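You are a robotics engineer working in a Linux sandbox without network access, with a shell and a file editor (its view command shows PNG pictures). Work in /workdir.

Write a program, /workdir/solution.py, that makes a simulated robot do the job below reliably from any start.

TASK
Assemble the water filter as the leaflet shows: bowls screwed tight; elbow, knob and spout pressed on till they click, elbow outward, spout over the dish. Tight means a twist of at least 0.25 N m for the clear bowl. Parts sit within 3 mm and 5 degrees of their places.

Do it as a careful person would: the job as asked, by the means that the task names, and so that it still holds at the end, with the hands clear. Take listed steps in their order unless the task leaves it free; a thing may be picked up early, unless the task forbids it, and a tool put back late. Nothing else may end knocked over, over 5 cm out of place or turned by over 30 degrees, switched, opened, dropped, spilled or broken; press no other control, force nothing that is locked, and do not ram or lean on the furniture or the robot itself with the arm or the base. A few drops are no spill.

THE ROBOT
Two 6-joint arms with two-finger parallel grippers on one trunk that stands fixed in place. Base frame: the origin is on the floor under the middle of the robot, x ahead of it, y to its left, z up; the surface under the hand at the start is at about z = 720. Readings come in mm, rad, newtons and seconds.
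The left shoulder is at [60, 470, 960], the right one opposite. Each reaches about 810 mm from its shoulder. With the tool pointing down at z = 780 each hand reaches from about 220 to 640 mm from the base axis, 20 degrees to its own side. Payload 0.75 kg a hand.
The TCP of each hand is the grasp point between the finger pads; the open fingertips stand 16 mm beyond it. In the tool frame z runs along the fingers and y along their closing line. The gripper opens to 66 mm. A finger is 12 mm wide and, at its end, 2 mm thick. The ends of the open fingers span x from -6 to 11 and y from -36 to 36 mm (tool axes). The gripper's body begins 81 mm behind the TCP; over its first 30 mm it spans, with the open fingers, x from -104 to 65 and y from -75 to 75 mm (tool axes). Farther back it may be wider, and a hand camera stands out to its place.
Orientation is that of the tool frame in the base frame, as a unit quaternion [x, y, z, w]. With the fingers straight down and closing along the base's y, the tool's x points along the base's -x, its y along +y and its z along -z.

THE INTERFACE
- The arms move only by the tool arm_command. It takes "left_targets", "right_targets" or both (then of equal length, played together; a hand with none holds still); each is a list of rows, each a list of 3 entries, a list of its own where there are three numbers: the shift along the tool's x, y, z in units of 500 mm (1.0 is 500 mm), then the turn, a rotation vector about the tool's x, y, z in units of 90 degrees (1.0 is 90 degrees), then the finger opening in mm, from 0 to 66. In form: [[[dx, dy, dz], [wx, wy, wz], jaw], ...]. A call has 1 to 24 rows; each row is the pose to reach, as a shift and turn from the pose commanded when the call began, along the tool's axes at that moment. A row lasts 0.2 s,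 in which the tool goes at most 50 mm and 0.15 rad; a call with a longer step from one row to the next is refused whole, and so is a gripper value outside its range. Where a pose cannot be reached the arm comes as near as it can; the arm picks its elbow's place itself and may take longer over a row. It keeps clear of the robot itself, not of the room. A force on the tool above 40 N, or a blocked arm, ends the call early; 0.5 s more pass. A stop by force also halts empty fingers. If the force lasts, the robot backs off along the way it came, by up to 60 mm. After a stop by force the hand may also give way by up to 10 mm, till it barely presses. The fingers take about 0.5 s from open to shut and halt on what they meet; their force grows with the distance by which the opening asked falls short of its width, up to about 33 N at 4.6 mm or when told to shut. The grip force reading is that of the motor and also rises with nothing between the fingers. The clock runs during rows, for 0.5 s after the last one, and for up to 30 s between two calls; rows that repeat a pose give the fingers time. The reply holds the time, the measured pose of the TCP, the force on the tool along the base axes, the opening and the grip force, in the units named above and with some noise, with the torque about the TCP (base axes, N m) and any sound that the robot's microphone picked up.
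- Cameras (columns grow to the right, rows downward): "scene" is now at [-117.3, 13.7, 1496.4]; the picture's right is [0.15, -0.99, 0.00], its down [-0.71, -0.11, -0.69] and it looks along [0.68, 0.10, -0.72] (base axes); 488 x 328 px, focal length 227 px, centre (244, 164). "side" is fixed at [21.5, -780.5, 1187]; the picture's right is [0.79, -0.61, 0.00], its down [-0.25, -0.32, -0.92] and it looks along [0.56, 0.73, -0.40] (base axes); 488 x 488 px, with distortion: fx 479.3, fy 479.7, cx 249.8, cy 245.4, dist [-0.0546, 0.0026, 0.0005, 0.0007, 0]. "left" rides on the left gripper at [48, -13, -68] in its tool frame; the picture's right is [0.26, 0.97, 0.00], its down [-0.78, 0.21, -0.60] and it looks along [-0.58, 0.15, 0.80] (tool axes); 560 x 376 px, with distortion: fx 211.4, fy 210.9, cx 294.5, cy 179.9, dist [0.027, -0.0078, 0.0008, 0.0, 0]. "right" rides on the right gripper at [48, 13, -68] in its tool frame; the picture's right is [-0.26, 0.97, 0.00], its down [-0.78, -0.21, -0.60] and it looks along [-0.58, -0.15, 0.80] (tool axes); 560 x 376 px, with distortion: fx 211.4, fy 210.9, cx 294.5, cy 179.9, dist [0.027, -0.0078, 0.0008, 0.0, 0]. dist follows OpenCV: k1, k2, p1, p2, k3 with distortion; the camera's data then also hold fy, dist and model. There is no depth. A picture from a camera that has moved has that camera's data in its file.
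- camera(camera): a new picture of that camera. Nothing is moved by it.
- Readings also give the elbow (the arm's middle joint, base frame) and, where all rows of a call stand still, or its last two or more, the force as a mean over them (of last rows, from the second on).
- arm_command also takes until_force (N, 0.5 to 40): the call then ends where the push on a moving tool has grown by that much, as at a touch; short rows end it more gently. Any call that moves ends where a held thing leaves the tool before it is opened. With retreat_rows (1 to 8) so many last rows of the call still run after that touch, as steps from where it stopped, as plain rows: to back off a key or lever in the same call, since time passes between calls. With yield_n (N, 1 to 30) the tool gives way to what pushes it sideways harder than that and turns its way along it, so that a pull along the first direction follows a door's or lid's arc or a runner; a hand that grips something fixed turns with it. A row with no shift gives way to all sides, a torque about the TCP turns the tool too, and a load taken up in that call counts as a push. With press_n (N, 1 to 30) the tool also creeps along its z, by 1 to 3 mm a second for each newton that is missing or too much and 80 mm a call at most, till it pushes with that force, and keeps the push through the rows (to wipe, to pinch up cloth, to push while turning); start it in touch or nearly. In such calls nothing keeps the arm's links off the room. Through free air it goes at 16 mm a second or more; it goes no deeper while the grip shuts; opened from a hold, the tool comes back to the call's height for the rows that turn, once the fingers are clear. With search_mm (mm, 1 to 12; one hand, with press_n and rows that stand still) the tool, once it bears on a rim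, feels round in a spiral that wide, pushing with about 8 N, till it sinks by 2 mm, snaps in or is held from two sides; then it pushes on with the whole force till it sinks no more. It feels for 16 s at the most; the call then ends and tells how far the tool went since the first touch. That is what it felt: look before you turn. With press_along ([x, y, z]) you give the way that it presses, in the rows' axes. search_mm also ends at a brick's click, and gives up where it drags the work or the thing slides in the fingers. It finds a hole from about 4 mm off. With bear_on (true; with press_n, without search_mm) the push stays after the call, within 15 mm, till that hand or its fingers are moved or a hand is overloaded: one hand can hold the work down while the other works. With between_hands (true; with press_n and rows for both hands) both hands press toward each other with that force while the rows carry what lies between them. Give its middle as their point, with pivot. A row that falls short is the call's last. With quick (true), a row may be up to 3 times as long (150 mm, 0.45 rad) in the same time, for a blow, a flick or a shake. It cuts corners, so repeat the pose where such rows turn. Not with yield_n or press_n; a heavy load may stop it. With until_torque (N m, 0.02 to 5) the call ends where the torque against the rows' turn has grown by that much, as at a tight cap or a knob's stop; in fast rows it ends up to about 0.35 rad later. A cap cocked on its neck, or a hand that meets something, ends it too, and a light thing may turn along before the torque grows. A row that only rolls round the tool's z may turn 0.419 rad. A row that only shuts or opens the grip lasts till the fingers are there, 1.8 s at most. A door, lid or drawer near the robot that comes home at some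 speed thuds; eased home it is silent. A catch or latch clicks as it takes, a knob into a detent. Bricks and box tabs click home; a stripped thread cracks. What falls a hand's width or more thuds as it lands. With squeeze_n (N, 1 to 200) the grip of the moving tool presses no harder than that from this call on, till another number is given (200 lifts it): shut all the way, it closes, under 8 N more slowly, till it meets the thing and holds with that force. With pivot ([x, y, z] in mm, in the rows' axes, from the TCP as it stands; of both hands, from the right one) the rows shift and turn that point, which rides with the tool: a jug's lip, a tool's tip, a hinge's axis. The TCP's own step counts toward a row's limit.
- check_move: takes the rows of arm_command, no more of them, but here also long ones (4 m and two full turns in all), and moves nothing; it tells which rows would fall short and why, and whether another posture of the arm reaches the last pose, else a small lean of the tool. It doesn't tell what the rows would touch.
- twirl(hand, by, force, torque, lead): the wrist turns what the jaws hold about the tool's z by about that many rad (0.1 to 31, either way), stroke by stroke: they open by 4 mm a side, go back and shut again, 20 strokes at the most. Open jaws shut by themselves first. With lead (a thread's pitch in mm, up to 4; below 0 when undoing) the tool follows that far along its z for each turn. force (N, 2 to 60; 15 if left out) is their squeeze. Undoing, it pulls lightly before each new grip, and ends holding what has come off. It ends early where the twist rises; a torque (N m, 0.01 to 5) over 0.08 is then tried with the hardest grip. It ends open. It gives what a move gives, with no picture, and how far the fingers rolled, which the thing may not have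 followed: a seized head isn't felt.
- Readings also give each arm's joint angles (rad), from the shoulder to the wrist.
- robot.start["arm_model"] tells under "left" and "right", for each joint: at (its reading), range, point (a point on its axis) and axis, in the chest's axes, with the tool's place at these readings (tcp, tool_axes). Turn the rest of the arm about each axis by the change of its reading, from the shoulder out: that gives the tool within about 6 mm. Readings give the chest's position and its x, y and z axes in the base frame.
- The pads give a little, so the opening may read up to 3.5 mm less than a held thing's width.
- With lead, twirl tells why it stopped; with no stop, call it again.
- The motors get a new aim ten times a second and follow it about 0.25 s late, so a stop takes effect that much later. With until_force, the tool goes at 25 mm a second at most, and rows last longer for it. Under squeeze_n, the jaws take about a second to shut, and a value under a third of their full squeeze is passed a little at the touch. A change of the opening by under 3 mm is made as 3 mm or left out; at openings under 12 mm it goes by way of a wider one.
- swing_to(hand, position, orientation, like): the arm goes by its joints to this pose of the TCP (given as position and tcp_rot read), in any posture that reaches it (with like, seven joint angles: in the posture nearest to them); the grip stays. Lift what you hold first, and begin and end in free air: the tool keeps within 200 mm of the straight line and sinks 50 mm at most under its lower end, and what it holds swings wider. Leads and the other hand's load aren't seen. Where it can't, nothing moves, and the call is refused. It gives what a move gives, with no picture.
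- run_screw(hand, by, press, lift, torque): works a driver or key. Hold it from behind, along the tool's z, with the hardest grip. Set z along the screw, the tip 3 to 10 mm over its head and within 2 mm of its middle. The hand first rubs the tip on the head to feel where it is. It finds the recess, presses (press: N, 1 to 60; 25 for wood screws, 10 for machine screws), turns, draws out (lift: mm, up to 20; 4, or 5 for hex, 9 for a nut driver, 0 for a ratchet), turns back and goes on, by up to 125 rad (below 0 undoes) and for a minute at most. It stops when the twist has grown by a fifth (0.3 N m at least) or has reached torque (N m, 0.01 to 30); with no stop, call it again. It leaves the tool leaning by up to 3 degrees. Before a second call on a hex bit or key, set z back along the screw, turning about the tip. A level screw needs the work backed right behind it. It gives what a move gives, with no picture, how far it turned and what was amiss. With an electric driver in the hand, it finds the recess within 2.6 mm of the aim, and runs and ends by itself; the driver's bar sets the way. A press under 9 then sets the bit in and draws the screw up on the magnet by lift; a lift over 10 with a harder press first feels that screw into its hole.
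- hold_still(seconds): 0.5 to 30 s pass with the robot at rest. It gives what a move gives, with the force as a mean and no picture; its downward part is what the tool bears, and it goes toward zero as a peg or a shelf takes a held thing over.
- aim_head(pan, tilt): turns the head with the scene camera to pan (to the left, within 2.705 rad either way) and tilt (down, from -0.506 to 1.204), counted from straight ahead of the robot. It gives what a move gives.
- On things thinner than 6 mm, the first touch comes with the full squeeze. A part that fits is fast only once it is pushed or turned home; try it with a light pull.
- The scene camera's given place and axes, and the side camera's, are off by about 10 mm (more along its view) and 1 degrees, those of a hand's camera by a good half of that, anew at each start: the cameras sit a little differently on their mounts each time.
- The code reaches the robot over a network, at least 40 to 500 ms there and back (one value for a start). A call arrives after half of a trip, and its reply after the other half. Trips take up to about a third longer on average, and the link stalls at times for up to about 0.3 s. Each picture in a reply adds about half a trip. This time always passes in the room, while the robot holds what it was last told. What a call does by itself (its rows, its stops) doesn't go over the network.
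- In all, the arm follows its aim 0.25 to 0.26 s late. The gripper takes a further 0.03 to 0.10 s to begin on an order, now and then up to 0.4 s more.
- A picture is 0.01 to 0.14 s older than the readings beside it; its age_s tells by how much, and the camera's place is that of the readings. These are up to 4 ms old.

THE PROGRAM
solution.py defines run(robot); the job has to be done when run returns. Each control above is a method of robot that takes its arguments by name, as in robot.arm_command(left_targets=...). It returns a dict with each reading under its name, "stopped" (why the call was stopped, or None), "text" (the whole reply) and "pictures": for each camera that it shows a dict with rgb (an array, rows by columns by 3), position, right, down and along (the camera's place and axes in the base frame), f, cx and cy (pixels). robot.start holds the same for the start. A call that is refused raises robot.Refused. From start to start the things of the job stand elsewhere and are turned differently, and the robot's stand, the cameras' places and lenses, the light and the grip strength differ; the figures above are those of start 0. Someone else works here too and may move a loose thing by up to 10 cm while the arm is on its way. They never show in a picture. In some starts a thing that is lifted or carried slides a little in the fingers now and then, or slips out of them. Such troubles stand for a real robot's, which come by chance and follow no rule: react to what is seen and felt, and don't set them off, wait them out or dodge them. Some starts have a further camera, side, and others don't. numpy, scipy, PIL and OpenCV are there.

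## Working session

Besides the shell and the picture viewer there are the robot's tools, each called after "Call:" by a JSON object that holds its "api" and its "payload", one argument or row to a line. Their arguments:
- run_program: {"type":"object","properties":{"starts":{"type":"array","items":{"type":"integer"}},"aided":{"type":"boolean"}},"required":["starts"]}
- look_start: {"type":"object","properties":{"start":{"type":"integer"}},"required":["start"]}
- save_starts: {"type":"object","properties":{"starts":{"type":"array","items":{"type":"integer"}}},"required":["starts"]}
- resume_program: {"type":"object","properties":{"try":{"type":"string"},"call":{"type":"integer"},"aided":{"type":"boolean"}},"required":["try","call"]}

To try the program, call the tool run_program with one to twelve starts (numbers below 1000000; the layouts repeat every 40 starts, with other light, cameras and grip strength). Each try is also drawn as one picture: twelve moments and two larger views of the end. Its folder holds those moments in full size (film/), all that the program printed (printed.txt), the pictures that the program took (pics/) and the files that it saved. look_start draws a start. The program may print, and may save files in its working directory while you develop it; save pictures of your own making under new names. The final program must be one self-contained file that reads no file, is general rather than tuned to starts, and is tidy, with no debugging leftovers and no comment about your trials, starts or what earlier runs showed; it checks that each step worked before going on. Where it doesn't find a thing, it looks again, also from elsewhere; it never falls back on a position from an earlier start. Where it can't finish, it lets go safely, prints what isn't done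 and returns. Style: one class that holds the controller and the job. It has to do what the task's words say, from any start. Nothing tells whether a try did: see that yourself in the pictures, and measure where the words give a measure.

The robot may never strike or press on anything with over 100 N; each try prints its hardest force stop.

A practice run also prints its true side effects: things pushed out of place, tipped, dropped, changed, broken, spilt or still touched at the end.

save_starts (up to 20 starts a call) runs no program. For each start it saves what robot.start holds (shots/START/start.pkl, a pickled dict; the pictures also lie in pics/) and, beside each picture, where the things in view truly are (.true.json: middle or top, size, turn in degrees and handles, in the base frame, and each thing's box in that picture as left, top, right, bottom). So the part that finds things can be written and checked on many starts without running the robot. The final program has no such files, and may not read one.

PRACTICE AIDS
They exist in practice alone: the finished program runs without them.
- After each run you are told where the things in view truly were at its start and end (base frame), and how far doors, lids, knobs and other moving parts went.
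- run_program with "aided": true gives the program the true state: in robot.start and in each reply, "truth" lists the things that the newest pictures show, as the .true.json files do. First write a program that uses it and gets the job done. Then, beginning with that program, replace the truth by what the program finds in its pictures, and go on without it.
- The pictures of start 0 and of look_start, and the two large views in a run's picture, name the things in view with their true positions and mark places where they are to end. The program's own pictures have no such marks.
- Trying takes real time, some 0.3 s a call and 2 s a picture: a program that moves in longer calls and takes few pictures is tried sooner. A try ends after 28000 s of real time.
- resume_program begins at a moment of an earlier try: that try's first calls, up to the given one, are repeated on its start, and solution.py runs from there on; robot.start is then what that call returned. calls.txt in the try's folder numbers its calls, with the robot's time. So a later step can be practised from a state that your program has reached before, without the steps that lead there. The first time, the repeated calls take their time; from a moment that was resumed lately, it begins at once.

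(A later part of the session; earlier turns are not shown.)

Call:
{"api": "run_program", "payload": {
  "starts": [155,156,157,159,180,182,183,184,185,186],
  "aided": true
}}

```text
start 155: the program ran to its end; ended at 1430 s after 800 calls; force stops 0; side effects: none; picture: runs/039_start155/film.png
truly, at the start (base frame, mm): red seal ring middle [314.0, 77.0, 734.0], turned -85.0 degrees; sediment candle middle [318.0, 313.0, 767.0], turned 65.0 degrees; red seal ring middle [314.0, -10.0, 734.0], turned -90.0 degrees; carbon candle middle [414.0, 282.0, 767.0], turned 8.0 degrees; red seal ring middle [314.0, -97.0, 734.0], turned -90.0 degrees; ceramic candle middle [551.0, 14.0, 767.0], turned 88.0 degrees; drip dish middle [690.0, -398.0, 732.0], turned 74.0 degrees; drip grid middle [272.0, -250.0, 727.0], turned -90.0 degrees; clear bowl middle [332.0, 456.0, 748.0], turned -64.0 degrees; clear bowl middle [567.0, 417.0, 748.0], turned 20.0 degrees; clear bowl middle [602.0, 241.0, 748.0], turned -92.0 degrees; blue inlet elbow middle [523.0, -195.0, 729.0], turned 147.0 degrees; green knob middle [382.0, -405.0, 730.0], turned -58.0 degrees; chrome spout middle [500.0, -439.0, 732.0], turned 27.0 degrees; filter base middle [425.0, -48.0, 746.0], turned -90.0 degrees
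truly, at the end (base frame, mm): red seal ring middle [411.0, 90.0, 750.0], turned -134.0 degrees; sediment candle middle [411.0, 90.0, 795.0], turned 54.0 degrees; red seal ring middle [402.0, -84.0, 750.0], turned -63.0 degrees; carbon candle middle [407.0, 3.0, 795.0], turned -46.0 degrees; red seal ring middle [406.0, 3.0, 750.0], turned 64.0 degrees; ceramic candle middle [402.0, -84.0, 795.0], turned 139.0 degrees; drip dish middle [395.0, -228.0, 743.0], turned 31.0 degrees; drip grid middle [395.0, -229.0, 756.0], turned -56.0 degrees; clear bowl middle [411.0, 90.0, 801.0], turned 83.0 degrees; clear bowl middle [402.0, -84.0, 801.0], turned 157.0 degrees; clear bowl middle [407.0, 3.0, 801.0], turned 157.0 degrees; blue inlet elbow middle [415.0, 163.0, 765.0], turned -92.0 degrees; green knob middle [371.0, -155.0, 759.0], turned -23.0 degrees; chrome spout middle [411.0, -191.0, 827.0], turned -93.0 degrees
The bowl is fast, but does not look quite in its place.
calls 796 real 2175s cpu 73s sim 1423.4 mem 291

start 156: the program ran to its end; ended at 2155 s after 1046 calls; force stops 0; side effects: none; picture: runs/039_start156/film.png
truly, at the start (base frame, mm): red seal ring middle [364.0, 77.0, 734.0], turned -90.0 degrees; sediment candle middle [320.0, 289.0, 767.0], turned -105.0 degrees; red seal ring middle [369.0, -20.0, 734.0], turned -90.0 degrees; carbon candle middle [410.0, 278.0, 767.0], turned -74.0 degrees; red seal ring middle [363.0, -101.0, 734.0], turned -95.0 degrees; ceramic candle middle [647.0, 350.0, 767.0], turned 121.0 degrees; drip dish middle [343.0, -352.0, 732.0], turned 17.0 degrees; drip grid middle [409.0, -445.0, 727.0], turned -5.0 degrees; clear bowl middle [610.0, 31.0, 748.0], turned -86.0 degrees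; clear bowl middle [538.0, 289.0, 748.0], turned -1.0 degrees; clear bowl middle [445.0, 459.0, 748.0], turned 156.0 degrees; blue inlet elbow middle [600.0, -72.0, 729.0], turned -37.0 degrees; green knob middle [373.0, -208.0, 730.0], turned -22.0 degrees; chrome spout middle [505.0, -435.0, 730.0], turned 178.0 degrees; filter base middle [475.0, -48.0, 746.0], turned -90.0 degrees
truly, at the end (base frame, mm): red seal ring middle [463.0, 85.0, 750.0], turned -118.0 degrees; sediment candle middle [464.0, 85.0, 795.0], turned -69.0 degrees; red seal ring middle [467.0, -2.0, 750.0], turned -139.0 degrees; carbon candle middle [468.0, -2.0, 795.0], turned 25.0 degrees; red seal ring middle [471.0, -88.0, 750.0], turned -99.0 degrees; ceramic candle middle [471.0, -88.0, 795.0], turned 159.0 degrees; drip dish middle [476.0, -233.0, 743.0], turned 43.0 degrees; drip grid middle [475.0, -233.0, 756.0], turned 62.0 degrees; clear bowl middle [470.0, -88.0, 801.0], turned -149.0 degrees; clear bowl middle [467.0, -1.0, 801.0], turned -168.0 degrees; clear bowl middle [464.0, 86.0, 801.0], turned 143.0 degrees; blue inlet elbow middle [461.0, 159.0, 765.0], turned -89.0 degrees; green knob middle [445.0, -162.0, 759.0], turned -13.0 degrees; chrome spout middle [487.0, -194.0, 827.0], turned -90.0 degrees
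#325 trouble stopped in row 6 (left hand): the held thing left the tool; the commanded pose is now the measured one
The bowl is fast, but does not look quite in its place.
#669 trouble stopped in row 5 (left hand): the held thing left the tool; the commanded pose is now the measured one
#955 trouble stopped in row 1 (right hand): the held thing left the tool; the commanded pose is now the measured one
calls 1042 real 2971s cpu 110s sim 2146.6 mem 294

start 157: the program ran to its end; ended at 1726 s after 807 calls; force stops 0; side effects: none; picture: runs/039_start157/film.png
truly, at the start (base frame, mm): red seal ring middle [314.0, 177.0, 734.0], turned -90.0 degrees; sediment candle middle [344.0, 544.0, 767.0], turned -142.0 degrees; red seal ring middle [315.0, 85.0, 734.0], turned -86.0 degrees; carbon candle middle [534.0, 115.0, 767.0], turned 151.0 degrees; red seal ring middle [312.0, 5.0, 734.0], turned -87.0 degrees; ceramic candle middle [303.0, 280.0, 767.0], turned -58.0 degrees; drip dish middle [290.0, -105.0, 732.0], turned 10.0 degrees; drip grid middle [385.0, -336.0, 727.0], turned 20.0 degrees; clear bowl middle [469.0, 536.0, 748.0], turned -142.0 degrees; clear bowl middle [362.0, 381.0, 748.0], turned -37.0 degrees; clear bowl middle [642.0, 296.0, 748.0], turned 89.0 degrees; blue inlet elbow middle [295.0, -228.0, 729.0], turned 51.0 degrees; green knob middle [376.0, -228.0, 730.0], turned -94.0 degrees; chrome spout middle [542.0, -336.0, 730.0], turned -91.0 degrees; filter base middle [425.0, 52.0, 746.0], turned -90.0 degrees; leaflet middle [712.0, -13.0, 853.0], turned -90.0 degrees
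truly, at the end (base frame, mm): red seal ring middle [416.0, 15.0, 750.0], turned 119.0 degrees; sediment candle middle [414.0, 189.0, 795.0], turned 160.0 degrees; red seal ring middle [414.0, 188.0, 750.0], turned -114.0 degrees; carbon candle middle [415.0, 101.0, 795.0], turned 142.0 degrees; red seal ring middle [415.0, 102.0, 750.0], turned -141.0 degrees; ceramic candle middle [415.0, 15.0, 795.0], turned -4.0 degrees; drip dish middle [417.0, -129.0, 743.0], turned -7.0 degrees; drip grid middle [417.0, -129.0, 756.0], turned 93.0 degrees; clear bowl middle [414.0, 189.0, 801.0], turned 72.0 degrees; clear bowl middle [415.0, 15.0, 801.0], turned 159.0 degrees; clear bowl middle [415.0, 102.0, 801.0], turned -169.0 degrees; blue inlet elbow middle [414.0, 262.0, 765.0], turned -90.0 degrees; green knob middle [388.0, -58.0, 759.0], turned -98.0 degrees; chrome spout middle [429.0, -92.0, 827.0], turned -91.0 degrees
calls 803 real 2535s cpu 68s sim 1717.2 mem 294

start 159: the program ran to its end; ended at 1534 s after 829 calls; force stops 0; side effects: none; picture: runs/039_start159/film.png
truly, at the start (base frame, mm): red seal ring middle [309.0, 23.0, 734.0], turned -89.0 degrees; sediment candle middle [452.0, 307.0, 767.0], turned -126.0 degrees; red seal ring middle [314.0, -54.0, 734.0], turned -88.0 degrees; carbon candle middle [316.0, 307.0, 767.0], turned 75.0 degrees; red seal ring middle [311.0, -137.0, 734.0], turned -90.0 degrees; ceramic candle middle [305.0, 211.0, 767.0], turned -159.0 degrees; drip dish middle [664.0, -473.0, 732.0], turned 36.0 degrees; drip grid middle [318.0, -308.0, 727.0], turned -100.0 degrees; clear bowl middle [640.0, 187.0, 748.0], turned -108.0 degrees; clear bowl middle [465.0, 210.0, 748.0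], turned 89.0 degrees; clear bowl middle [539.0, 391.0, 748.0], turned -73.0 degrees; blue inlet elbow middle [525.0, -256.0, 729.0], turned 156.0 degrees; green knob middle [531.0, -103.0, 730.0], turned -174.0 degrees; chrome spout middle [483.0, -459.0, 734.0], turned -121.0 degrees; filter base middle [425.0, -98.0, 746.0], turned -90.0 degrees; leaflet middle [720.0, -113.0, 853.0], turned -83.0 degrees
truly, at the end (base frame, mm): red seal ring middle [420.0, 36.0, 750.0], turned 9.0 degrees; sediment candle middle [420.0, 36.0, 795.0], turned -143.0 degrees; red seal ring middle [420.0, -138.0, 750.0], turned -52.0 degrees; carbon candle middle [420.0, -51.0, 795.0], turned 180.0 degrees; red seal ring middle [420.0, -51.0, 750.0], turned -143.0 degrees; ceramic candle middle [421.0, -138.0, 795.0], turned -113.0 degrees; drip dish middle [422.0, -282.0, 743.0], turned 4.0 degrees; drip grid middle [422.0, -281.0, 756.0], turned -72.0 degrees; clear bowl middle [421.0, -138.0, 801.0], turned -94.0 degrees; clear bowl middle [420.0, 36.0, 801.0], turned 56.0 degrees; clear bowl middle [420.0, -51.0, 801.0], turned 145.0 degrees; blue inlet elbow middle [419.0, 109.0, 765.0], turned -89.0 degrees; green knob middle [393.0, -211.0, 759.0], turned -144.0 degrees; chrome spout middle [435.0, -245.0, 827.0], turned -91.0 degrees
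calls 825 real 2274s cpu 84s sim 1526.3 mem 294

start 180: the program ran to its end; ended at 1485 s after 923 calls; force stops 0; side effects: none; picture: runs/039_start180/film.png
truly, at the start (base frame, mm): red seal ring middle [364.0, 27.0, 734.0], turned -90.0 degrees; sediment candle middle [591.0, 177.0, 767.0], turned 104.0 degrees; red seal ring middle [362.0, -64.0, 734.0], turned -92.0 degrees; carbon candle middle [322.0, 204.0, 767.0], turned -3.0 degrees; red seal ring middle [365.0, -144.0, 734.0], turned -89.0 degrees; ceramic candle middle [345.0, 121.0, 767.0], turned 58.0 degrees; drip dish middle [369.0, -433.0, 732.0], turned 96.0 degrees; drip grid middle [368.0, -246.0, 727.0], turned 90.0 degrees; clear bowl middle [415.0, 196.0, 748.0], turned 3.0 degrees; clear bowl middle [562.0, 355.0, 748.0], turned 57.0 degrees; clear bowl middle [343.0, 305.0, 748.0], turned 115.0 degrees; blue inlet elbow middle [569.0, -186.0, 729.0], turned -16.0 degrees; green knob middle [563.0, -115.0, 730.0], turned 23.0 degrees; chrome spout middle [635.0, -494.0, 730.0], turned -43.0 degrees; filter base middle [475.0, -98.0, 746.0], turned -90.0 degrees; leaflet middle [757.0, -67.0, 853.0], turned -98.0 degrees
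truly, at the end (base frame, mm): red seal ring middle [465.0, 33.0, 750.0], turned -123.0 degrees; sediment candle middle [465.0, 34.0, 795.0], turned -178.0 degrees; red seal ring middle [458.0, -139.0, 750.0], turned -67.0 degrees; carbon candle middle [462.0, -52.0, 795.0], turned 143.0 degrees; red seal ring middle [463.0, -53.0, 750.0], turned 147.0 degrees; ceramic candle middle [459.0, -140.0, 795.0], turned 143.0 degrees; drip dish middle [454.0, -283.0, 743.0], turned 122.0 degrees; drip grid middle [454.0, -284.0, 756.0], turned 120.0 degrees; clear bowl middle [459.0, -139.0, 801.0], turned -66.0 degrees; clear bowl middle [465.0, 34.0, 801.0], turned 70.0 degrees; clear bowl middle [462.0, -52.0, 801.0], turned 144.0 degrees; blue inlet elbow middle [468.0, 108.0, 765.0], turned -92.0 degrees; green knob middle [428.0, -211.0, 759.0], turned 122.0 degrees; chrome spout middle [468.0, -247.0, 827.0], turned -93.0 degrees
#765 trouble the knob is not where it was
calls 919 real 2158s cpu 78s sim 1479.2 mem 289

start 182: the program ran to its end; ended at 1524 s after 780 calls; force stops 0; side effects: none; picture: runs/039_start182/film.png
truly, at the start (base frame, mm): red seal ring middle [268.0, 182.0, 734.0], turned -89.0 degrees; sediment candle middle [536.0, 496.0, 767.0], turned 127.0 degrees; red seal ring middle [262.0, 94.0, 734.0], turned -89.0 degrees; carbon candle middle [313.0, 448.0, 767.0], turned -134.0 degrees; red seal ring middle [260.0, 0.0, 734.0], turned -89.0 degrees; ceramic candle middle [286.0, 336.0, 767.0], turned 158.0 degrees; drip dish middle [542.0, -244.0, 732.0], turned 164.0 degrees; drip grid middle [260.0, -131.0, 727.0], turned 141.0 degrees; clear bowl middle [553.0, 374.0, 748.0], turned 113.0 degrees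; clear bowl middle [415.0, 497.0, 748.0], turned 172.0 degrees; clear bowl middle [394.0, 381.0, 748.0], turned -87.0 degrees; blue inlet elbow middle [378.0, -387.0, 729.0], turned -116.0 degrees; green knob middle [472.0, -65.0, 730.0], turned -115.0 degrees; chrome spout middle [266.0, -299.0, 730.0], turned 173.0 degrees; filter base middle [375.0, 52.0, 746.0], turned -90.0 degrees; leaflet middle [667.0, 72.0, 853.0], turned -100.0 degrees
truly, at the end (base frame, mm): red seal ring middle [354.0, 194.0, 750.0], turned -142.0 degrees; sediment candle middle [355.0, 193.0, 795.0], turned 78.0 degrees; red seal ring middle [360.0, 20.0, 750.0], turned -162.0 degrees; carbon candle middle [357.0, 107.0, 795.0], turned 168.0 degrees; red seal ring middle [357.0, 106.0, 750.0], turned -148.0 degrees; ceramic candle middle [359.0, 20.0, 795.0], turned 40.0 degrees; drip dish middle [364.0, -124.0, 743.0], turned -163.0 degrees; drip grid middle [363.0, -124.0, 756.0], turned 173.0 degrees; clear bowl middle [354.0, 194.0, 801.0], turned 42.0 degrees; clear bowl middle [360.0, 20.0, 801.0], turned 176.0 degrees; clear bowl middle [357.0, 107.0, 801.0], turned 88.0 degrees; blue inlet elbow middle [352.0, 267.0, 765.0], turned -86.0 degrees; green knob middle [334.0, -54.0, 759.0], turned -94.0 degrees; chrome spout middle [381.0, -87.0, 827.0], turned -81.0 degrees
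calls 776 real 2248s cpu 58s sim 1515.9 mem 294

start 183: the program ran to its end; ended at 250 s after 161 calls; force stops 0; side effects: wf base tipped; wf bowl1 on the floor; wf base is still touched; wf seal0 is still touched; picture: runs/039_start183/film.png
truly, at the start (base frame, mm): red seal ring middle [311.0, 17.0, 734.0], turned -91.0 degrees; sediment candle middle [543.0, 87.0, 767.0], turned -45.0 degrees; red seal ring middle [314.0, -60.0, 734.0], turned -90.0 degrees; carbon candle middle [413.0, 351.0, 767.0], turned 145.0 degrees; red seal ring middle [316.0, -155.0, 734.0], turned -89.0 degrees; ceramic candle middle [314.0, 174.0, 767.0], turned 145.0 degrees; drip dish middle [426.0, -523.0, 732.0], turned 68.0 degrees; drip grid middle [331.0, -496.0, 727.0], turned -11.0 degrees; clear bowl middle [432.0, 206.0, 748.0], turned -19.0 degrees; clear bowl middle [610.0, 189.0, 748.0], turned 22.0 degrees; clear bowl middle [526.0, -30.0, 748.0], turned -120.0 degrees; blue inlet elbow middle [307.0, -302.0, 729.0], turned 49.0 degrees; green knob middle [517.0, -162.0, 730.0], turned -175.0 degrees; chrome spout middle [688.0, -372.0, 730.0], turned 12.0 degrees; filter base middle [425.0, -98.0, 746.0], turned -90.0 degrees; leaflet middle [719.0, -108.0, 853.0], turned -82.0 degrees
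truly, at the end (base frame, mm): red seal ring middle [361.0, 465.0, 1003.0], turned 85.0 degrees; sediment candle middle [576.0, 174.0, 739.0], turned -46.0 degrees; red seal ring middle [314.0, -60.0, 734.0], turned -90.0 degrees; carbon candle middle [414.0, 353.0, 767.0], turned 146.0 degrees; red seal ring middle [316.0, -155.0, 734.0], turned -89.0 degrees; ceramic candle middle [314.0, 174.0, 767.0], turned 145.0 degrees; drip dish middle [426.0, -523.0, 732.0], turned 68.0 degrees; drip grid middle [331.0, -496.0, 727.0], turned -11.0 degrees; clear bowl middle [455.0, 298.0, 748.0], turned -127.0 degrees; clear bowl middle [338.0, 856.0, 28.0], turned 46.0 degrees; clear bowl middle [920.0, 299.0, 747.0], turned 4.0 degrees; blue inlet elbow middle [307.0, -302.0, 729.0], turned 49.0 degrees; green knob middle [617.0, -121.0, 730.0], turned 99.0 degrees; chrome spout middle [688.0, -372.0, 730.0], turned 12.0 degrees; filter base middle [444.0, 467.0, 896.0], turned 1.0 degrees
#123 trouble the base is not where it was
#127 trouble stopped in row 6 (left hand): the arm was blocked (hand on something outside); the commanded pose is now the measured one
#139 trouble the base is not where it was
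#145 trouble the base is not where it was
#151 trouble the base is not where it was
#157 trouble the base is not where it was
GAVE UP the base is not where it was
calls 157 real 460s cpu 58s sim 244.1 mem 291

start 184: the program ran to its end; ended at 1500 s after 899 calls; force stops 0; side effects: none; picture: runs/039_start184/film.png
truly, at the start (base frame, mm): red seal ring middle [364.0, 127.0, 734.0], turned -90.0 degrees; sediment candle middle [459.0, 289.0, 767.0], turned -124.0 degrees; red seal ring middle [364.0, 45.0, 734.0], turned -95.0 degrees; carbon candle middle [392.0, 369.0, 767.0], turned -84.0 degrees; red seal ring middle [364.0, -47.0, 734.0], turned -90.0 degrees; ceramic candle middle [353.0, 247.0, 767.0], turned -122.0 degrees; drip dish middle [386.0, -282.0, 732.0], turned 163.0 degrees; drip grid middle [683.0, -346.0, 727.0], turned -6.0 degrees; clear bowl middle [607.0, 266.0, 748.0], turned 71.0 degrees; clear bowl middle [486.0, 376.0, 748.0], turned -87.0 degrees; clear bowl middle [628.0, 397.0, 748.0], turned -71.0 degrees; blue inlet elbow middle [346.0, -142.0, 729.0], turned -64.0 degrees; green knob middle [427.0, -369.0, 730.0], turned -150.0 degrees; chrome spout middle [565.0, -386.0, 734.0], turned -75.0 degrees; filter base middle [475.0, 2.0, 746.0], turned -90.0 degrees; leaflet middle [715.0, -40.0, 853.0], turned -89.0 degrees
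truly, at the end (base frame, mm): red seal ring middle [459.0, 54.0, 750.0], turned -127.0 degrees; sediment candle middle [458.0, 140.0, 795.0], turned 173.0 degrees; red seal ring middle [459.0, 140.0, 750.0], turned -149.0 degrees; carbon candle middle [459.0, 53.0, 795.0], turned -83.0 degrees; red seal ring middle [461.0, -34.0, 750.0], turned -57.0 degrees; ceramic candle middle [460.0, -34.0, 795.0], turned 111.0 degrees; drip dish middle [461.0, -177.0, 743.0], turned 150.0 degrees; drip grid middle [461.0, -177.0, 756.0], turned -19.0 degrees; clear bowl middle [459.0, 53.0, 801.0], turned -154.0 degrees; clear bowl middle [458.0, 140.0, 801.0], turned 72.0 degrees; clear bowl middle [460.0, -34.0, 801.0], turned 146.0 degrees; blue inlet elbow middle [457.0, 214.0, 765.0], turned -89.0 degrees; green knob middle [433.0, -107.0, 759.0], turned -129.0 degrees; chrome spout middle [475.0, -140.0, 827.0], turned -90.0 degrees
#162 trouble the arm cannot go there
#201 trouble the arm cannot go there
#668 trouble the elbow is not where it was
calls 895 real 2150s cpu 82s sim 1493.5 mem 301

start 185: the program ran to its end; ended at 1799 s after 904 calls; force stops 0; side effects: none; picture: runs/039_start185/film.png
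truly, at the start (base frame, mm): red seal ring middle [264.0, 27.0, 734.0], turned -90.0 degrees; sediment candle middle [491.0, 9.0, 767.0], turned 120.0 degrees; red seal ring middle [265.0, -54.0, 734.0], turned -90.0 degrees; carbon candle middle [310.0, 198.0, 767.0], turned -4.0 degrees; red seal ring middle [264.0, -147.0, 734.0], turned -90.0 degrees; ceramic candle middle [491.0, 196.0, 767.0], turned 9.0 degrees; drip dish middle [601.0, -407.0, 732.0], turned 174.0 degrees; drip grid middle [251.0, -261.0, 727.0], turned 125.0 degrees; clear bowl middle [613.0, 277.0, 748.0], turned -174.0 degrees; clear bowl middle [447.0, 410.0, 748.0], turned -153.0 degrees; clear bowl middle [401.0, 229.0, 748.0], turned 126.0 degrees; blue inlet elbow middle [509.0, -257.0, 729.0], turned -133.0 degrees; green knob middle [292.0, -478.0, 730.0], turned -122.0 degrees; chrome spout middle [427.0, -459.0, 735.0], turned -126.0 degrees; filter base middle [375.0, -98.0, 746.0], turned -90.0 degrees; leaflet middle [646.0, -95.0, 853.0], turned -89.0 degrees
truly, at the end (base frame, mm): red seal ring middle [371.0, -50.0, 750.0], turned -42.0 degrees; sediment candle middle [370.0, 36.0, 795.0], turned 158.0 degrees; red seal ring middle [372.0, -138.0, 750.0], turned -30.0 degrees; carbon candle middle [371.0, -51.0, 795.0], turned 100.0 degrees; red seal ring middle [370.0, 36.0, 750.0], turned 78.0 degrees; ceramic candle middle [371.0, -138.0, 795.0], turned 101.0 degrees; drip dish middle [372.0, -282.0, 743.0], turned -149.0 degrees; drip grid middle [372.0, -282.0, 756.0], turned 160.0 degrees; clear bowl middle [370.0, 37.0, 801.0], turned 143.0 degrees; clear bowl middle [371.0, -50.0, 801.0], turned -168.0 degrees; clear bowl middle [371.0, -137.0, 801.0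], turned 116.0 degrees; blue inlet elbow middle [369.0, 110.0, 765.0], turned -89.0 degrees; green knob middle [344.0, -211.0, 759.0], turned -157.0 degrees; chrome spout middle [385.0, -244.0, 827.0], turned -91.0 degrees
#295 trouble the bowl is not where it was
#743 trouble the knob does not go into its seat
calls 900 real 2676s cpu 88s sim 1791.7 mem 291

start 186: the program ran to its end; ended at 1771 s after 1026 calls; force stops 0; side effects: none; picture: runs/039_start186/film.png
truly, at the start (base frame, mm): red seal ring middle [368.0, 29.0, 734.0], turned -89.0 degrees; sediment candle middle [641.0, 292.0, 767.0], turned 150.0 degrees; red seal ring middle [364.0, -60.0, 734.0], turned -90.0 degrees; carbon candle middle [617.0, 188.0, 767.0], turned 79.0 degrees; red seal ring middle [364.0, -147.0, 734.0], turned -90.0 degrees; ceramic candle middle [340.0, 308.0, 767.0], turned 31.0 degrees; drip dish middle [366.0, -422.0, 732.0], turned -52.0 degrees; drip grid middle [746.0, -411.0, 727.0], turned 88.0 degrees; clear bowl middle [387.0, 194.0, 748.0], turned -45.0 degrees; clear bowl middle [456.0, 365.0, 748.0], turned 124.0 degrees; clear bowl middle [551.0, 165.0, 748.0], turned -62.0 degrees; blue inlet elbow middle [440.0, -438.0, 729.0], turned 28.0 degrees; green knob middle [338.0, -303.0, 730.0], turned 44.0 degrees; chrome spout middle [545.0, -294.0, 730.0], turned 100.0 degrees; filter base middle [475.0, -98.0, 746.0], turned -90.0 degrees; leaflet middle [722.0, -105.0, 853.0], turned -91.0 degrees
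truly, at the end (base frame, mm): red seal ring middle [470.0, 34.0, 750.0], turned 178.0 degrees; sediment candle middle [471.0, 34.0, 795.0], turned 114.0 degrees; red seal ring middle [470.0, -53.0, 750.0], turned 30.0 degrees; carbon candle middle [469.0, -53.0, 795.0], turned 51.0 degrees; red seal ring middle [468.0, -139.0, 750.0], turned -63.0 degrees; ceramic candle middle [468.0, -141.0, 795.0], turned -65.0 degrees; drip dish middle [467.0, -284.0, 743.0], turned -40.0 degrees; drip grid middle [467.0, -284.0, 756.0], turned 151.0 degrees; clear bowl middle [470.0, -53.0, 801.0], turned 145.0 degrees; clear bowl middle [471.0, 34.0, 801.0], turned 174.0 degrees; clear bowl middle [468.0, -140.0, 801.0], turned -47.0 degrees; blue inlet elbow middle [471.0, 107.0, 765.0], turned -87.0 degrees; green knob middle [439.0, -213.0, 759.0], turned 68.0 degrees; chrome spout middle [480.0, -247.0, 827.0], turned -91.0 degrees
#731 trouble the elbow is not where it was
#794 trouble the elbow is not where it was
#893 trouble the dish is not where it was
calls 1022 real 2616s cpu 127s sim 1764.6 mem 294
```

```bash
cd /workdir
sed -n '/checkpoint surveyed/,$p' runs/039_start183/log.txt | cut -c1-220 | head -60; grep -n "^#11[0-9]\|^#12[0-9]" runs/039_start183/calls_dev.txt | cut -c1-520
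```

```text
#93 checkpoint surveyed
#93 checkpoint cleared
#93 move ring left 1.56 1.56 3.40 12.00 4 True
#98 close ring 0.97 88 [-1.69 0.85 -1.42 0.39 -1.92 0.12]
#100 close ring 0.89 68 [0.46 0.35 0.29 0.05 -0.99 -0.01]
#104 settled 3 [0.27 -0.57 0.73 -0.21 0.20 0.21]
#105 gripped [2.50] [27.8]
#107 held ring 0.66 43 [1.78 -0.32 -0.39 0.18 -0.54 -0.19] [2.50]
#109 held ring 0.62 41 [0.11 -0.17 0.16 0.00 -0.30 -0.08] [2.60]
#109 base 0.71 73 [-0.17 -0.69 0.02 -0.04 -0.18 -0.02]
#115 settled 4 [0.12 0.89 0.51 0.14 0.07 -0.21]
#116 hook [-3.0 1.42 -4.7 0.21 -12.0 -0.24] [-1.50 1.00 2.20]
#117 hook [-0.96 0.47 -6.2 0.20 -11.4 -0.30] [-5.5 4.7 1.10]
#118 hook [1.19 -0.63 -6.9 0.23 -7.3 -0.26] [-5.4 5.4 2.10]
#123 base 0.41 41 [6.3 8.8 1.09 0.09 0.00 -1.18]
#123 trouble the base is not where it was
#127 trouble stopped in row 6 (left hand): the arm was blocked (hand on something outside); the commanded pose is now the measured one
#139 base 0.19 139 [281.3 14.2 1.26 -0.12 -0.02 -2.07]
#139 trouble the base is not where it was
#145 base 0.18 150 [282.6 -0.52 0.07 -0.03 0.00 2.95]
#145 trouble the base is not where it was
#151 base 0.24 233 [288.5 9.0 0.71 -0.20 -0.01 1.87]
#151 trouble the base is not where it was
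#157 base 0.20 192 [264.7 17.6 -0.23 -0.09 -0.02 -1.77]
#157 trouble the base is not where it was
61:#110 arm_command {'left_targets': 1} :: clock: 165.4 | left_position: [453.1, 35.4, 792.4] | left_tcp_rot: [0.637, 0.769, 0.05, 0.012] | left_wrist_force: [4.5, -5.8, -2.0] | left_moment: [0.01, 0.04, -0.05] | left_width: 2.6 | left_grasp_force: 27.8 | left_joint angles: [0.871, 1.063, 0.0, 0.719, -0.105, 1.354, -0.49] | left_elbow: [247.9, 247.1, 1053.9] | right_position: [356.0, -515.6, 1027.8] | right_tcp_rot: [0.076, 0.996, -0.002, 0.045] | right_wrist_force: [1.3, 0.0, 1.1] | right_moment: [-0.01, 0.03, 0.0
62:#111 arm_command {'left_targets': 5} :: clock: 167.1 | left_position: [445.3, 32.1, 798.1] | left_tcp_rot: [0.64, 0.753, 0.123, 0.087] | left_wrist_force: [6.0, -7.0, -1.9] | left_moment: [0.0, 0.05, -0.04] | left_width: 2.6 | left_grasp_force: 29.0 | left_joint angles: [0.944, 0.934, 0.0, 0.983, -0.311, 1.131, -0.346] | left_elbow: [222.0, 245.9, 1091.0] | right_position: [356.0, -515.5, 1027.8] | right_tcp_rot: [0.076, 0.996, -0.002, 0.045] | right_wrist_force: [0.9, -0.1, 0.4] | right_moment: [0.0, 0.01, 0.05
63:#112 arm_command {'left_targets': 1} :: clock: 167.8 | left_position: [444.0, 30.7, 797.1] | left_tcp_rot: [0.64, 0.753, 0.122, 0.087] | left_wrist_force: [-3.4, 4.2, 0.7] | left_moment: [0.06, 0.01, 0.0] | left_width: 2.6 | left_grasp_force: 27.7 | left_joint angles: [0.946, 0.935, 0.0, 0.984, -0.311, 1.127, -0.342] | left_elbow: [222.0, 245.0, 1090.1] | right_position: [356.0, -515.5, 1027.8] | right_tcp_rot: [0.076, 0.996, -0.002, 0.045] | right_wrist_force: [0.0, 0.1, 0.7] | right_moment: [-0.01, 0.02, 0.02]
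64:#113 arm_command {'left_targets': 1} :: clock: 168.6 | left_position: [444.9, 30.8, 795.8] | left_tcp_rot: [0.639, 0.754, 0.125, 0.088] | left_wrist_force: [-3.3, 4.7, -0.4] | left_moment: [0.01, 0.04, -0.01] | left_width: 2.6 | left_grasp_force: 28.2 | left_joint angles: [0.948, 0.939, 0.0, 0.981, -0.316, 1.127, -0.337] | left_elbow: [222.0, 245.0, 1088.9] | right_position: [355.9, -515.5, 1027.9] | right_tcp_rot: [0.076, 0.996, -0.002, 0.045] | right_wrist_force: [0.5, -0.4, 0.3] | right_moment: [0.0, 0.06, 0.
65:#114 arm_command {'left_targets': 1} :: clock: 169.4 | left_position: [446.1, 30.1, 795.8] | left_tcp_rot: [0.64, 0.753, 0.126, 0.091] | left_wrist_force: [-2.5, 2.6, 1.0] | left_moment: [-0.01, 0.03, 0.03] | left_width: 2.6 | left_grasp_force: 27.9 | left_joint angles: [0.948, 0.942, 0.0, 0.977, -0.319, 1.124, -0.337] | left_elbow: [222.1, 245.1, 1087.9] | right_position: [355.9, -515.5, 1027.9] | right_tcp_rot: [0.076, 0.996, -0.002, 0.045] | right_wrist_force: [0.2, -0.7, 0.2] | right_moment: [0.0, 0.04, 0.03
66:#115 arm_command {'left_targets': 1} :: clock: 170.2 | left_position: [445.3, 30.0, 794.8] | left_tcp_rot: [0.638, 0.755, 0.124, 0.087] | left_wrist_force: [-2.3, 3.9, 0.6] | left_moment: [-0.03, 0.01, -0.03] | left_width: 2.6 | left_grasp_force: 28.3 | left_joint angles: [0.948, 0.948, 0.0, 0.967, -0.314, 1.136, -0.337] | left_elbow: [222.9, 244.1, 1087.2] | right_position: [355.9, -515.5, 1027.9] | right_tcp_rot: [0.076, 0.996, -0.002, 0.045] | right_wrist_force: [0.5, 0.1, 0.2] | right_moment: [0.03, -0.01, 0
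67:#116 arm_command {'left_targets': 6} :: clock: 172.0 | left_position: [444.6, 31.6, 785.7] | left_tcp_rot: [0.642, 0.752, 0.126, 0.085] | left_wrist_force: [-1.5, 1.0, 2.2] | left_moment: [-0.02, 0.07, 0.06] | left_width: 2.6 | left_grasp_force: 28.2 | left_joint angles: [0.948, 0.958, 0.0, 0.981, -0.319, 1.115, -0.337] | left_elbow: [223.0, 243.1, 1084.1] | right_position: [355.9, -515.4, 1027.9] | right_tcp_rot: [0.076, 0.996, -0.002, 0.045] | right_wrist_force: [0.5, -0.1, 0.4] | right_moment: [0.01, 0.0, -0.
68:#117 arm_command {'left_targets': 5} :: clock: 173.6 | left_position: [447.1, 31.3, 783.5] | left_tcp_rot: [0.642, 0.752, 0.122, 0.081] | left_wrist_force: [-5.5, 4.7, 1.1] | left_moment: [-0.07, -0.02, 0.0] | left_width: 2.6 | left_grasp_force: 27.9 | left_joint angles: [0.941, 0.974, 0.0, 0.955, -0.307, 1.129, -0.353] | left_elbow: [226.1, 241.9, 1079.1] | right_position: [355.9, -515.4, 1027.9] | right_tcp_rot: [0.076, 0.996, -0.002, 0.045] | right_wrist_force: [0.5, 0.4, -0.1] | right_moment: [0.01, -0.01, 0
69:#118 arm_command {'left_targets': 5} :: clock: 175.2 | left_position: [451.0, 32.2, 778.2] | left_tcp_rot: [0.643, 0.758, 0.097, 0.056] | left_wrist_force: [-5.4, 5.4, 2.1] | left_moment: [-0.01, -0.02, -0.07] | left_width: 2.5 | left_grasp_force: 28.1 | left_joint angles: [0.913, 1.021, 0.0, 0.866, -0.229, 1.196, -0.417] | left_elbow: [235.0, 242.9, 1066.1] | right_position: [355.9, -515.4, 1027.9] | right_tcp_rot: [0.076, 0.996, -0.002, 0.045] | right_wrist_force: [0.5, 0.1, -0.6] | right_moment: [0.02, 0.04, 
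70:#119 arm_command {'left_targets': 2} :: clock: 176.1 | left_position: [451.0, 32.2, 778.1] | left_tcp_rot: [0.642, 0.758, 0.096, 0.055] | left_wrist_force: [3.3, -4.0, 1.8] | left_moment: [0.11, 0.1, -0.02] | left_width: 2.5 | left_grasp_force: 28.2 | left_joint angles: [0.913, 1.019, 0.0, 0.867, -0.227, 1.196, -0.417] | left_elbow: [235.0, 242.9, 1066.1] | right_position: [355.9, -515.4, 1027.9] | right_tcp_rot: [0.076, 0.996, -0.002, 0.045] | right_wrist_force: [0.2, -0.3, -0.1] | right_moment: [0.02, 0.01, 0.
71:#120 arm_command {'left_targets': 1} :: clock: 177.1 | left_position: [455.6, 33.9, 779.4] | left_tcp_rot: [0.643, 0.757, 0.098, 0.06] | left_wrist_force: [4.5, -5.0, -0.4] | left_mean force: [5.51, -4.58, -0.05] | left_moment: [0.09, -0.03, -0.22] | left_width: 15.1 | left_grasp_force: 0.1 | left_joint angles: [0.908, 1.019, 0.0, 0.867, -0.234, 1.187, -0.419] | left_elbow: [236.9, 244.0, 1067.0] | right_position: [355.9, -515.4, 1027.9] | right_tcp_rot: [0.076, 0.996, -0.003, 0.046] | right_wrist_force: [1.2, -
72:#121 arm_command {'left_targets': 5} :: clock: 178.8 | left_position: [447.9, 34.7, 804.2] | left_tcp_rot: [0.645, 0.757, 0.099, 0.044] | left_wrist_force: [1.1, -1.4, -8.8] | left_moment: [0.07, -0.18, 0.06] | left_width: 15.8 | left_grasp_force: 0.6 | left_joint angles: [0.916, 0.984, 0.0, 0.848, -0.223, 1.272, -0.436] | left_elbow: [231.9, 246.1, 1076.9] | right_position: [355.9, -515.4, 1028.0] | right_tcp_rot: [0.076, 0.996, -0.003, 0.046] | right_wrist_force: [0.7, 1.0, -0.1] | right_moment: [0.02, -0.01, 
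73:#122 swing_to {'hand': 'left', 'position': [452.12, 29.73, 822.37], 'orientation': [0.64, 0.76, 0.09, 0.06]} :: clock: 179.6 | left_position: [448.4, 34.7, 804.6] | left_tcp_rot: [0.645, 0.757, 0.099, 0.045] | left_wrist_force: [1.2, -1.2, -4.9] | left_moment: [0.07, -0.08, 0.05] | left_width: 15.6 | left_grasp_force: 0.2 | left_joint angles: [0.915, 0.983, 0.0, 0.848, -0.223, 1.271, -0.436] | left_elbow: [231.9, 246.1, 1076.9] | right_position: [356.0, -515.3, 1028.2] | right_tcp_rot: [0.076, 0.996, -0.003, 0.0
74:#124 arm_command {'left_targets': 1} :: clock: 180.9 | left_position: [449.5, 36.5, 803.4] | left_tcp_rot: [0.644, 0.757, 0.1, 0.045] | left_wrist_force: [1.0, -0.7, -5.7] | left_mean force: [1.17, -1.07, -5.61] | left_moment: [0.11, -0.18, 0.1] | left_width: 26.7 | left_grasp_force: 0.1 | left_joint angles: [0.911, 0.983, 0.0, 0.852, -0.225, 1.269, -0.435] | left_elbow: [232.9, 246.1, 1077.0] | right_position: [356.0, -515.3, 1028.2] | right_tcp_rot: [0.076, 0.996, -0.003, 0.046] | right_wrist_force: [0.5, -0.4
75:#125 arm_command {'left_targets': 5} :: clock: 182.5 | left_position: [441.7, 38.5, 833.7] | left_tcp_rot: [0.642, 0.759, 0.103, 0.029] | left_wrist_force: [1.5, -3.1, -9.8] | left_moment: [-0.01, -0.26, 0.15] | left_width: 26.8 | left_grasp_force: 0.1 | left_joint angles: [0.92, 0.944, 0.0, 0.822, -0.22, 1.367, -0.44] | left_elbow: [227.9, 248.8, 1087.2] | right_position: [356.0, -515.3, 1028.2] | right_tcp_rot: [0.076, 0.996, -0.003, 0.046] | right_wrist_force: [-0.1, -0.5, -0.4] | right_moment: [-0.01, 0.02, 
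76:#126 swing_to {'hand': 'left', 'position': [445.32, 34.26, 851.54], 'orientation': [0.64, 0.76, 0.1, 0.05]} :: clock: 183.3 | left_position: [441.8, 38.8, 833.5] | left_tcp_rot: [0.642, 0.76, 0.103, 0.029] | left_wrist_force: [-0.7, 1.1, -5.7] | left_moment: [0.1, -0.21, 0.1] | left_width: 26.7 | left_grasp_force: 0.7 | left_joint angles: [0.92, 0.944, 0.0, 0.824, -0.218, 1.365, -0.44] | left_elbow: [228.0, 249.2, 1088.0] | right_position: [356.0, -515.3, 1028.2] | right_tcp_rot: [0.076, 0.996, -0.003, 0.046] | 
77:#127 arm_command {'left_targets': 18} :: clock: 184.9 | left_position: [461.2, 123.3, 797.4] | left_tcp_rot: [0.571, 0.813, 0.1, -0.054] | left_wrist_force: [-4.8, 7.3, -5.4] | left_moment: [0.07, -0.23, -0.03] | left_width: 26.5 | left_grasp_force: 0.1 | left_joint angles: [0.78, 0.922, 0.0, 0.997, -0.182, 1.37, -0.394] | left_elbow: [255.8, 277.0, 1094.0] | right_position: [356.2, -515.3, 1028.2] | right_tcp_rot: [0.076, 0.996, -0.003, 0.046] | right_wrist_force: [0.7, -0.6, 0.7] | right_moment: [0.0, 0.05, 0.
78:#128 arm_command {'left_targets': 1} :: clock: 185.8 | left_position: [459.9, 120.2, 797.0] | left_tcp_rot: [0.573, 0.812, 0.099, -0.052] | left_wrist_force: [-2.7, 7.2, -5.2] | left_mean force: [-3.36, 5.56, -5.33] | left_moment: [0.06, -0.24, -0.01] | left_width: 37.4 | left_grasp_force: 0.2 | left_joint angles: [0.785, 0.922, 0.0, 0.995, -0.18, 1.367, -0.394] | left_elbow: [255.0, 276.0, 1093.8] | right_position: [356.2, -515.3, 1028.2] | right_tcp_rot: [0.076, 0.996, -0.003, 0.046] | right_wrist_force: [0.1,
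79:#129 arm_command {'left_targets': 5} :: clock: 187.4 | left_position: [455.5, 113.2, 825.6] | left_tcp_rot: [0.574, 0.81, 0.102, -0.061] | left_wrist_force: [0.9, 0.4, -9.3] | left_moment: [0.13, -0.29, 0.17] | left_width: 37.4 | left_grasp_force: 0.1 | left_joint angles: [0.799, 0.909, 0.0, 0.923, -0.178, 1.471, -0.401] | left_elbow: [250.0, 273.9, 1096.9] | right_position: [356.2, -515.3, 1028.2] | right_tcp_rot: [0.076, 0.996, -0.003, 0.046] | right_wrist_force: [1.0, 0.6, -0.3] | right_moment: [0.02, 0.06, 0
```

View /workdir/runs/039_start183/film.png

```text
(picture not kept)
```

```bash
cd /workdir && ls runs/039_start183/ov runs/039_start183/pics | head -70 | tr '\n' ' '; cat tmp/mos.py; python3 tmp/mos.py 0.55 2 039_start183:107,109_held,109_base,123; for r in runs/039_start*; do echo $r; grep -h " hook " $r/log.txt | awk 'NR%3==0' | cut -c1-100; done
```

```text
runs/039_start183/ov: 0098_close.jpg 0100_close.jpg 0107_held.jpg 0109_base.jpg 0109_held.jpg 0123_base.jpg 0139_base.jpg 0145_base.jpg 0151_base.jpg 0157_base.jpg  runs/039_start183/pics: 000_left.json 000_left.png 000_right.json 000_right.png 000_scene.json 000_scene.png 000_side.json 000_side.png 003_scene.json 003_scene.png 005_left.json 005_left.png 007_left.json 007_left.png 009_left.json 009_left.png 012_left.json 012_left.png 014_left.json 014_left.png 017_left.json 017_left.png 019_left.json 019_left.png 022_left.json 022_left.png 024_left.json 024_left.png 026_left.json 026_left.png 029_left.json 029_left.png 031_left.json 031_left.png 033_left.json 033_left.png 036_left.json 036_left.png 038_left.json 038_left.png 040_left.json 040_left.png 043_left.json 043_left.png 045_left.json 045_left.png 047_left.json 047_left.png 050_left.json 050_left.png 052_left.json 052_left.png 054_left.json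 054_left.png 057_right.json 057_right.png 059_right.json import cv2,glob,sys,numpy as np
# mos.py scale cols run:num_tag ...
sc,cols=float(sys.argv[1]),int(sys.argv[2]); ims=[]
for a in sys.argv[3:]:
    run,sel=a.split(':')
    for s in sel.split(','):
        n,_,tag=s.partition('_'); f=sorted(glob.glob(f'/workdir/runs/{run}/ov/{int(n):04d}_{tag}*'))[-1]
        im=cv2.resize(cv2.imread(f),None,fx=sc,fy=sc,interpolation=cv2.INTER_AREA); cv2.putText(im,run[9:]+' '+f.split('/')[-1][:-4],(4,16),0,.55,(0,255,255),1); ims.append(im)
while len(ims)%cols: ims.append(0*ims[0])
cv2.imwrite('/workdir/tmp/s.png',np.vstack([np.hstack(ims[i:i+cols]) for i in range(0,len(ims),cols)]))
runs/039_start155
#118 hook [0.15 0.91 -3.8 0.16 -7.3 0.30] [-1.50 4.2 4.8]
#149 hook [1.43 -3.5 -3.2 -0.37 -7.4 -0.52] [-10.1 -14.5 5.6]
#198 hook [-0.43 -0.83 -0.72 0.12 -7.4 -0.46] [-7.4 -9.8 8.3]
runs/039_start156
#139 hook [0.66 0.12 -4.0 -0.34 -7.5 0.38] [-5.7 6.9 6.2]
#169 hook [0.27 -0.36 -3.4 -0.18 -7.6 0.66] [-10.6 -10.7 6.7]
#237 hook [-0.22 -0.76 -4.2 0.33 -7.2 -0.51] [-11.5 -13.1 7.3]
runs/039_start157
#116 hook [0.68 1.13 -3.7 0.05 -7.4 0.29] [-3.5 4.6 6.3]
#139 hook [0.17 -1.01 -6.3 -0.08 -7.6 -0.27] [-8.9 5.3 2.90]
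#169 hook [3.2 -0.16 -3.6 0.23 -7.3 0.21] [-9.3 13.6 6.0]
runs/039_start159
#115 hook [1.77 2.43 -6.0 -0.19 -7.3 0.60] [-6.5 9.5 1.20]
#174 hook [0.72 -0.90 -3.9 0.22 -7.4 -0.33] [-1.40 -2.90 2.70]
#197 hook [0.35 -0.91 -5.0 -0.09 -7.6 -0.34] [-3.8 -6.0 5.0]
runs/039_start180
#142 hook [0.51 0.73 -4.9 -0.04 -7.7 0.60] [-5.0 8.2 3.8]
#172 hook [1.59 1.83 -1.90 0.09 -7.4 0.31] [-7.3 -5.6 5.2]
#196 hook [-0.03 -0.83 -4.8 0.09 -7.2 -0.22] [-3.4 -4.9 5.2]
runs/039_start182
#119 hook [1.48 -0.47 -5.4 -0.30 -7.8 -0.50] [-5.1 2.30 6.4]
#145 hook [0.90 0.74 -5.3 0.09 -7.7 0.42] [-0.70 4.3 0.60]
#172 hook [1.30 -0.74 -4.0 0.23 -8.0 -0.80] [-8.2 8.6 6.3]
runs/039_start183
#118 hook [1.19 -0.63 -6.9 0.23 -7.3 -0.26] [-5.4 5.4 2.10]
runs/039_start184
#113 hook [1.06 -0.72 -5.2 -0.09 -7.4 -0.27] [-5.8 2.40 1.50]
#139 hook [-0.35 0.44 -2.65 0.48 -7.6 0.76] [3.6 -0.70 2.50]
#250 hook [1.89 0.07 -5.4 -0.05 -7.7 0.39] [-0.50 -0.20 4.1]
runs/039_start185
#113 hook [4.7 1.25 -5.7 -0.19 -7.4 0.43] [-5.3 -10.7 4.4]
#163 hook [0.39 -1.38 -3.6 -0.13 -7.6 -0.25] [-2.40 -7.4 4.9]
#191 hook [0.33 1.05 -3.9 -0.10 -7.3 0.55] [-6.2 -2.20 5.6]
runs/039_start186
#134 hook [2.18 -1.08 -5.4 -0.02 -7.5 -0.44] [-7.3 6.1 3.8]
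#164 hook [2.71 1.10 -4.3 -0.02 -7.1 0.23] [-9.7 -8.2 3.5]
#190 hook [1.42 -0.83 -4.6 -0.20 -7.7 -0.22] [-4.0 -4.0 2.70]
```

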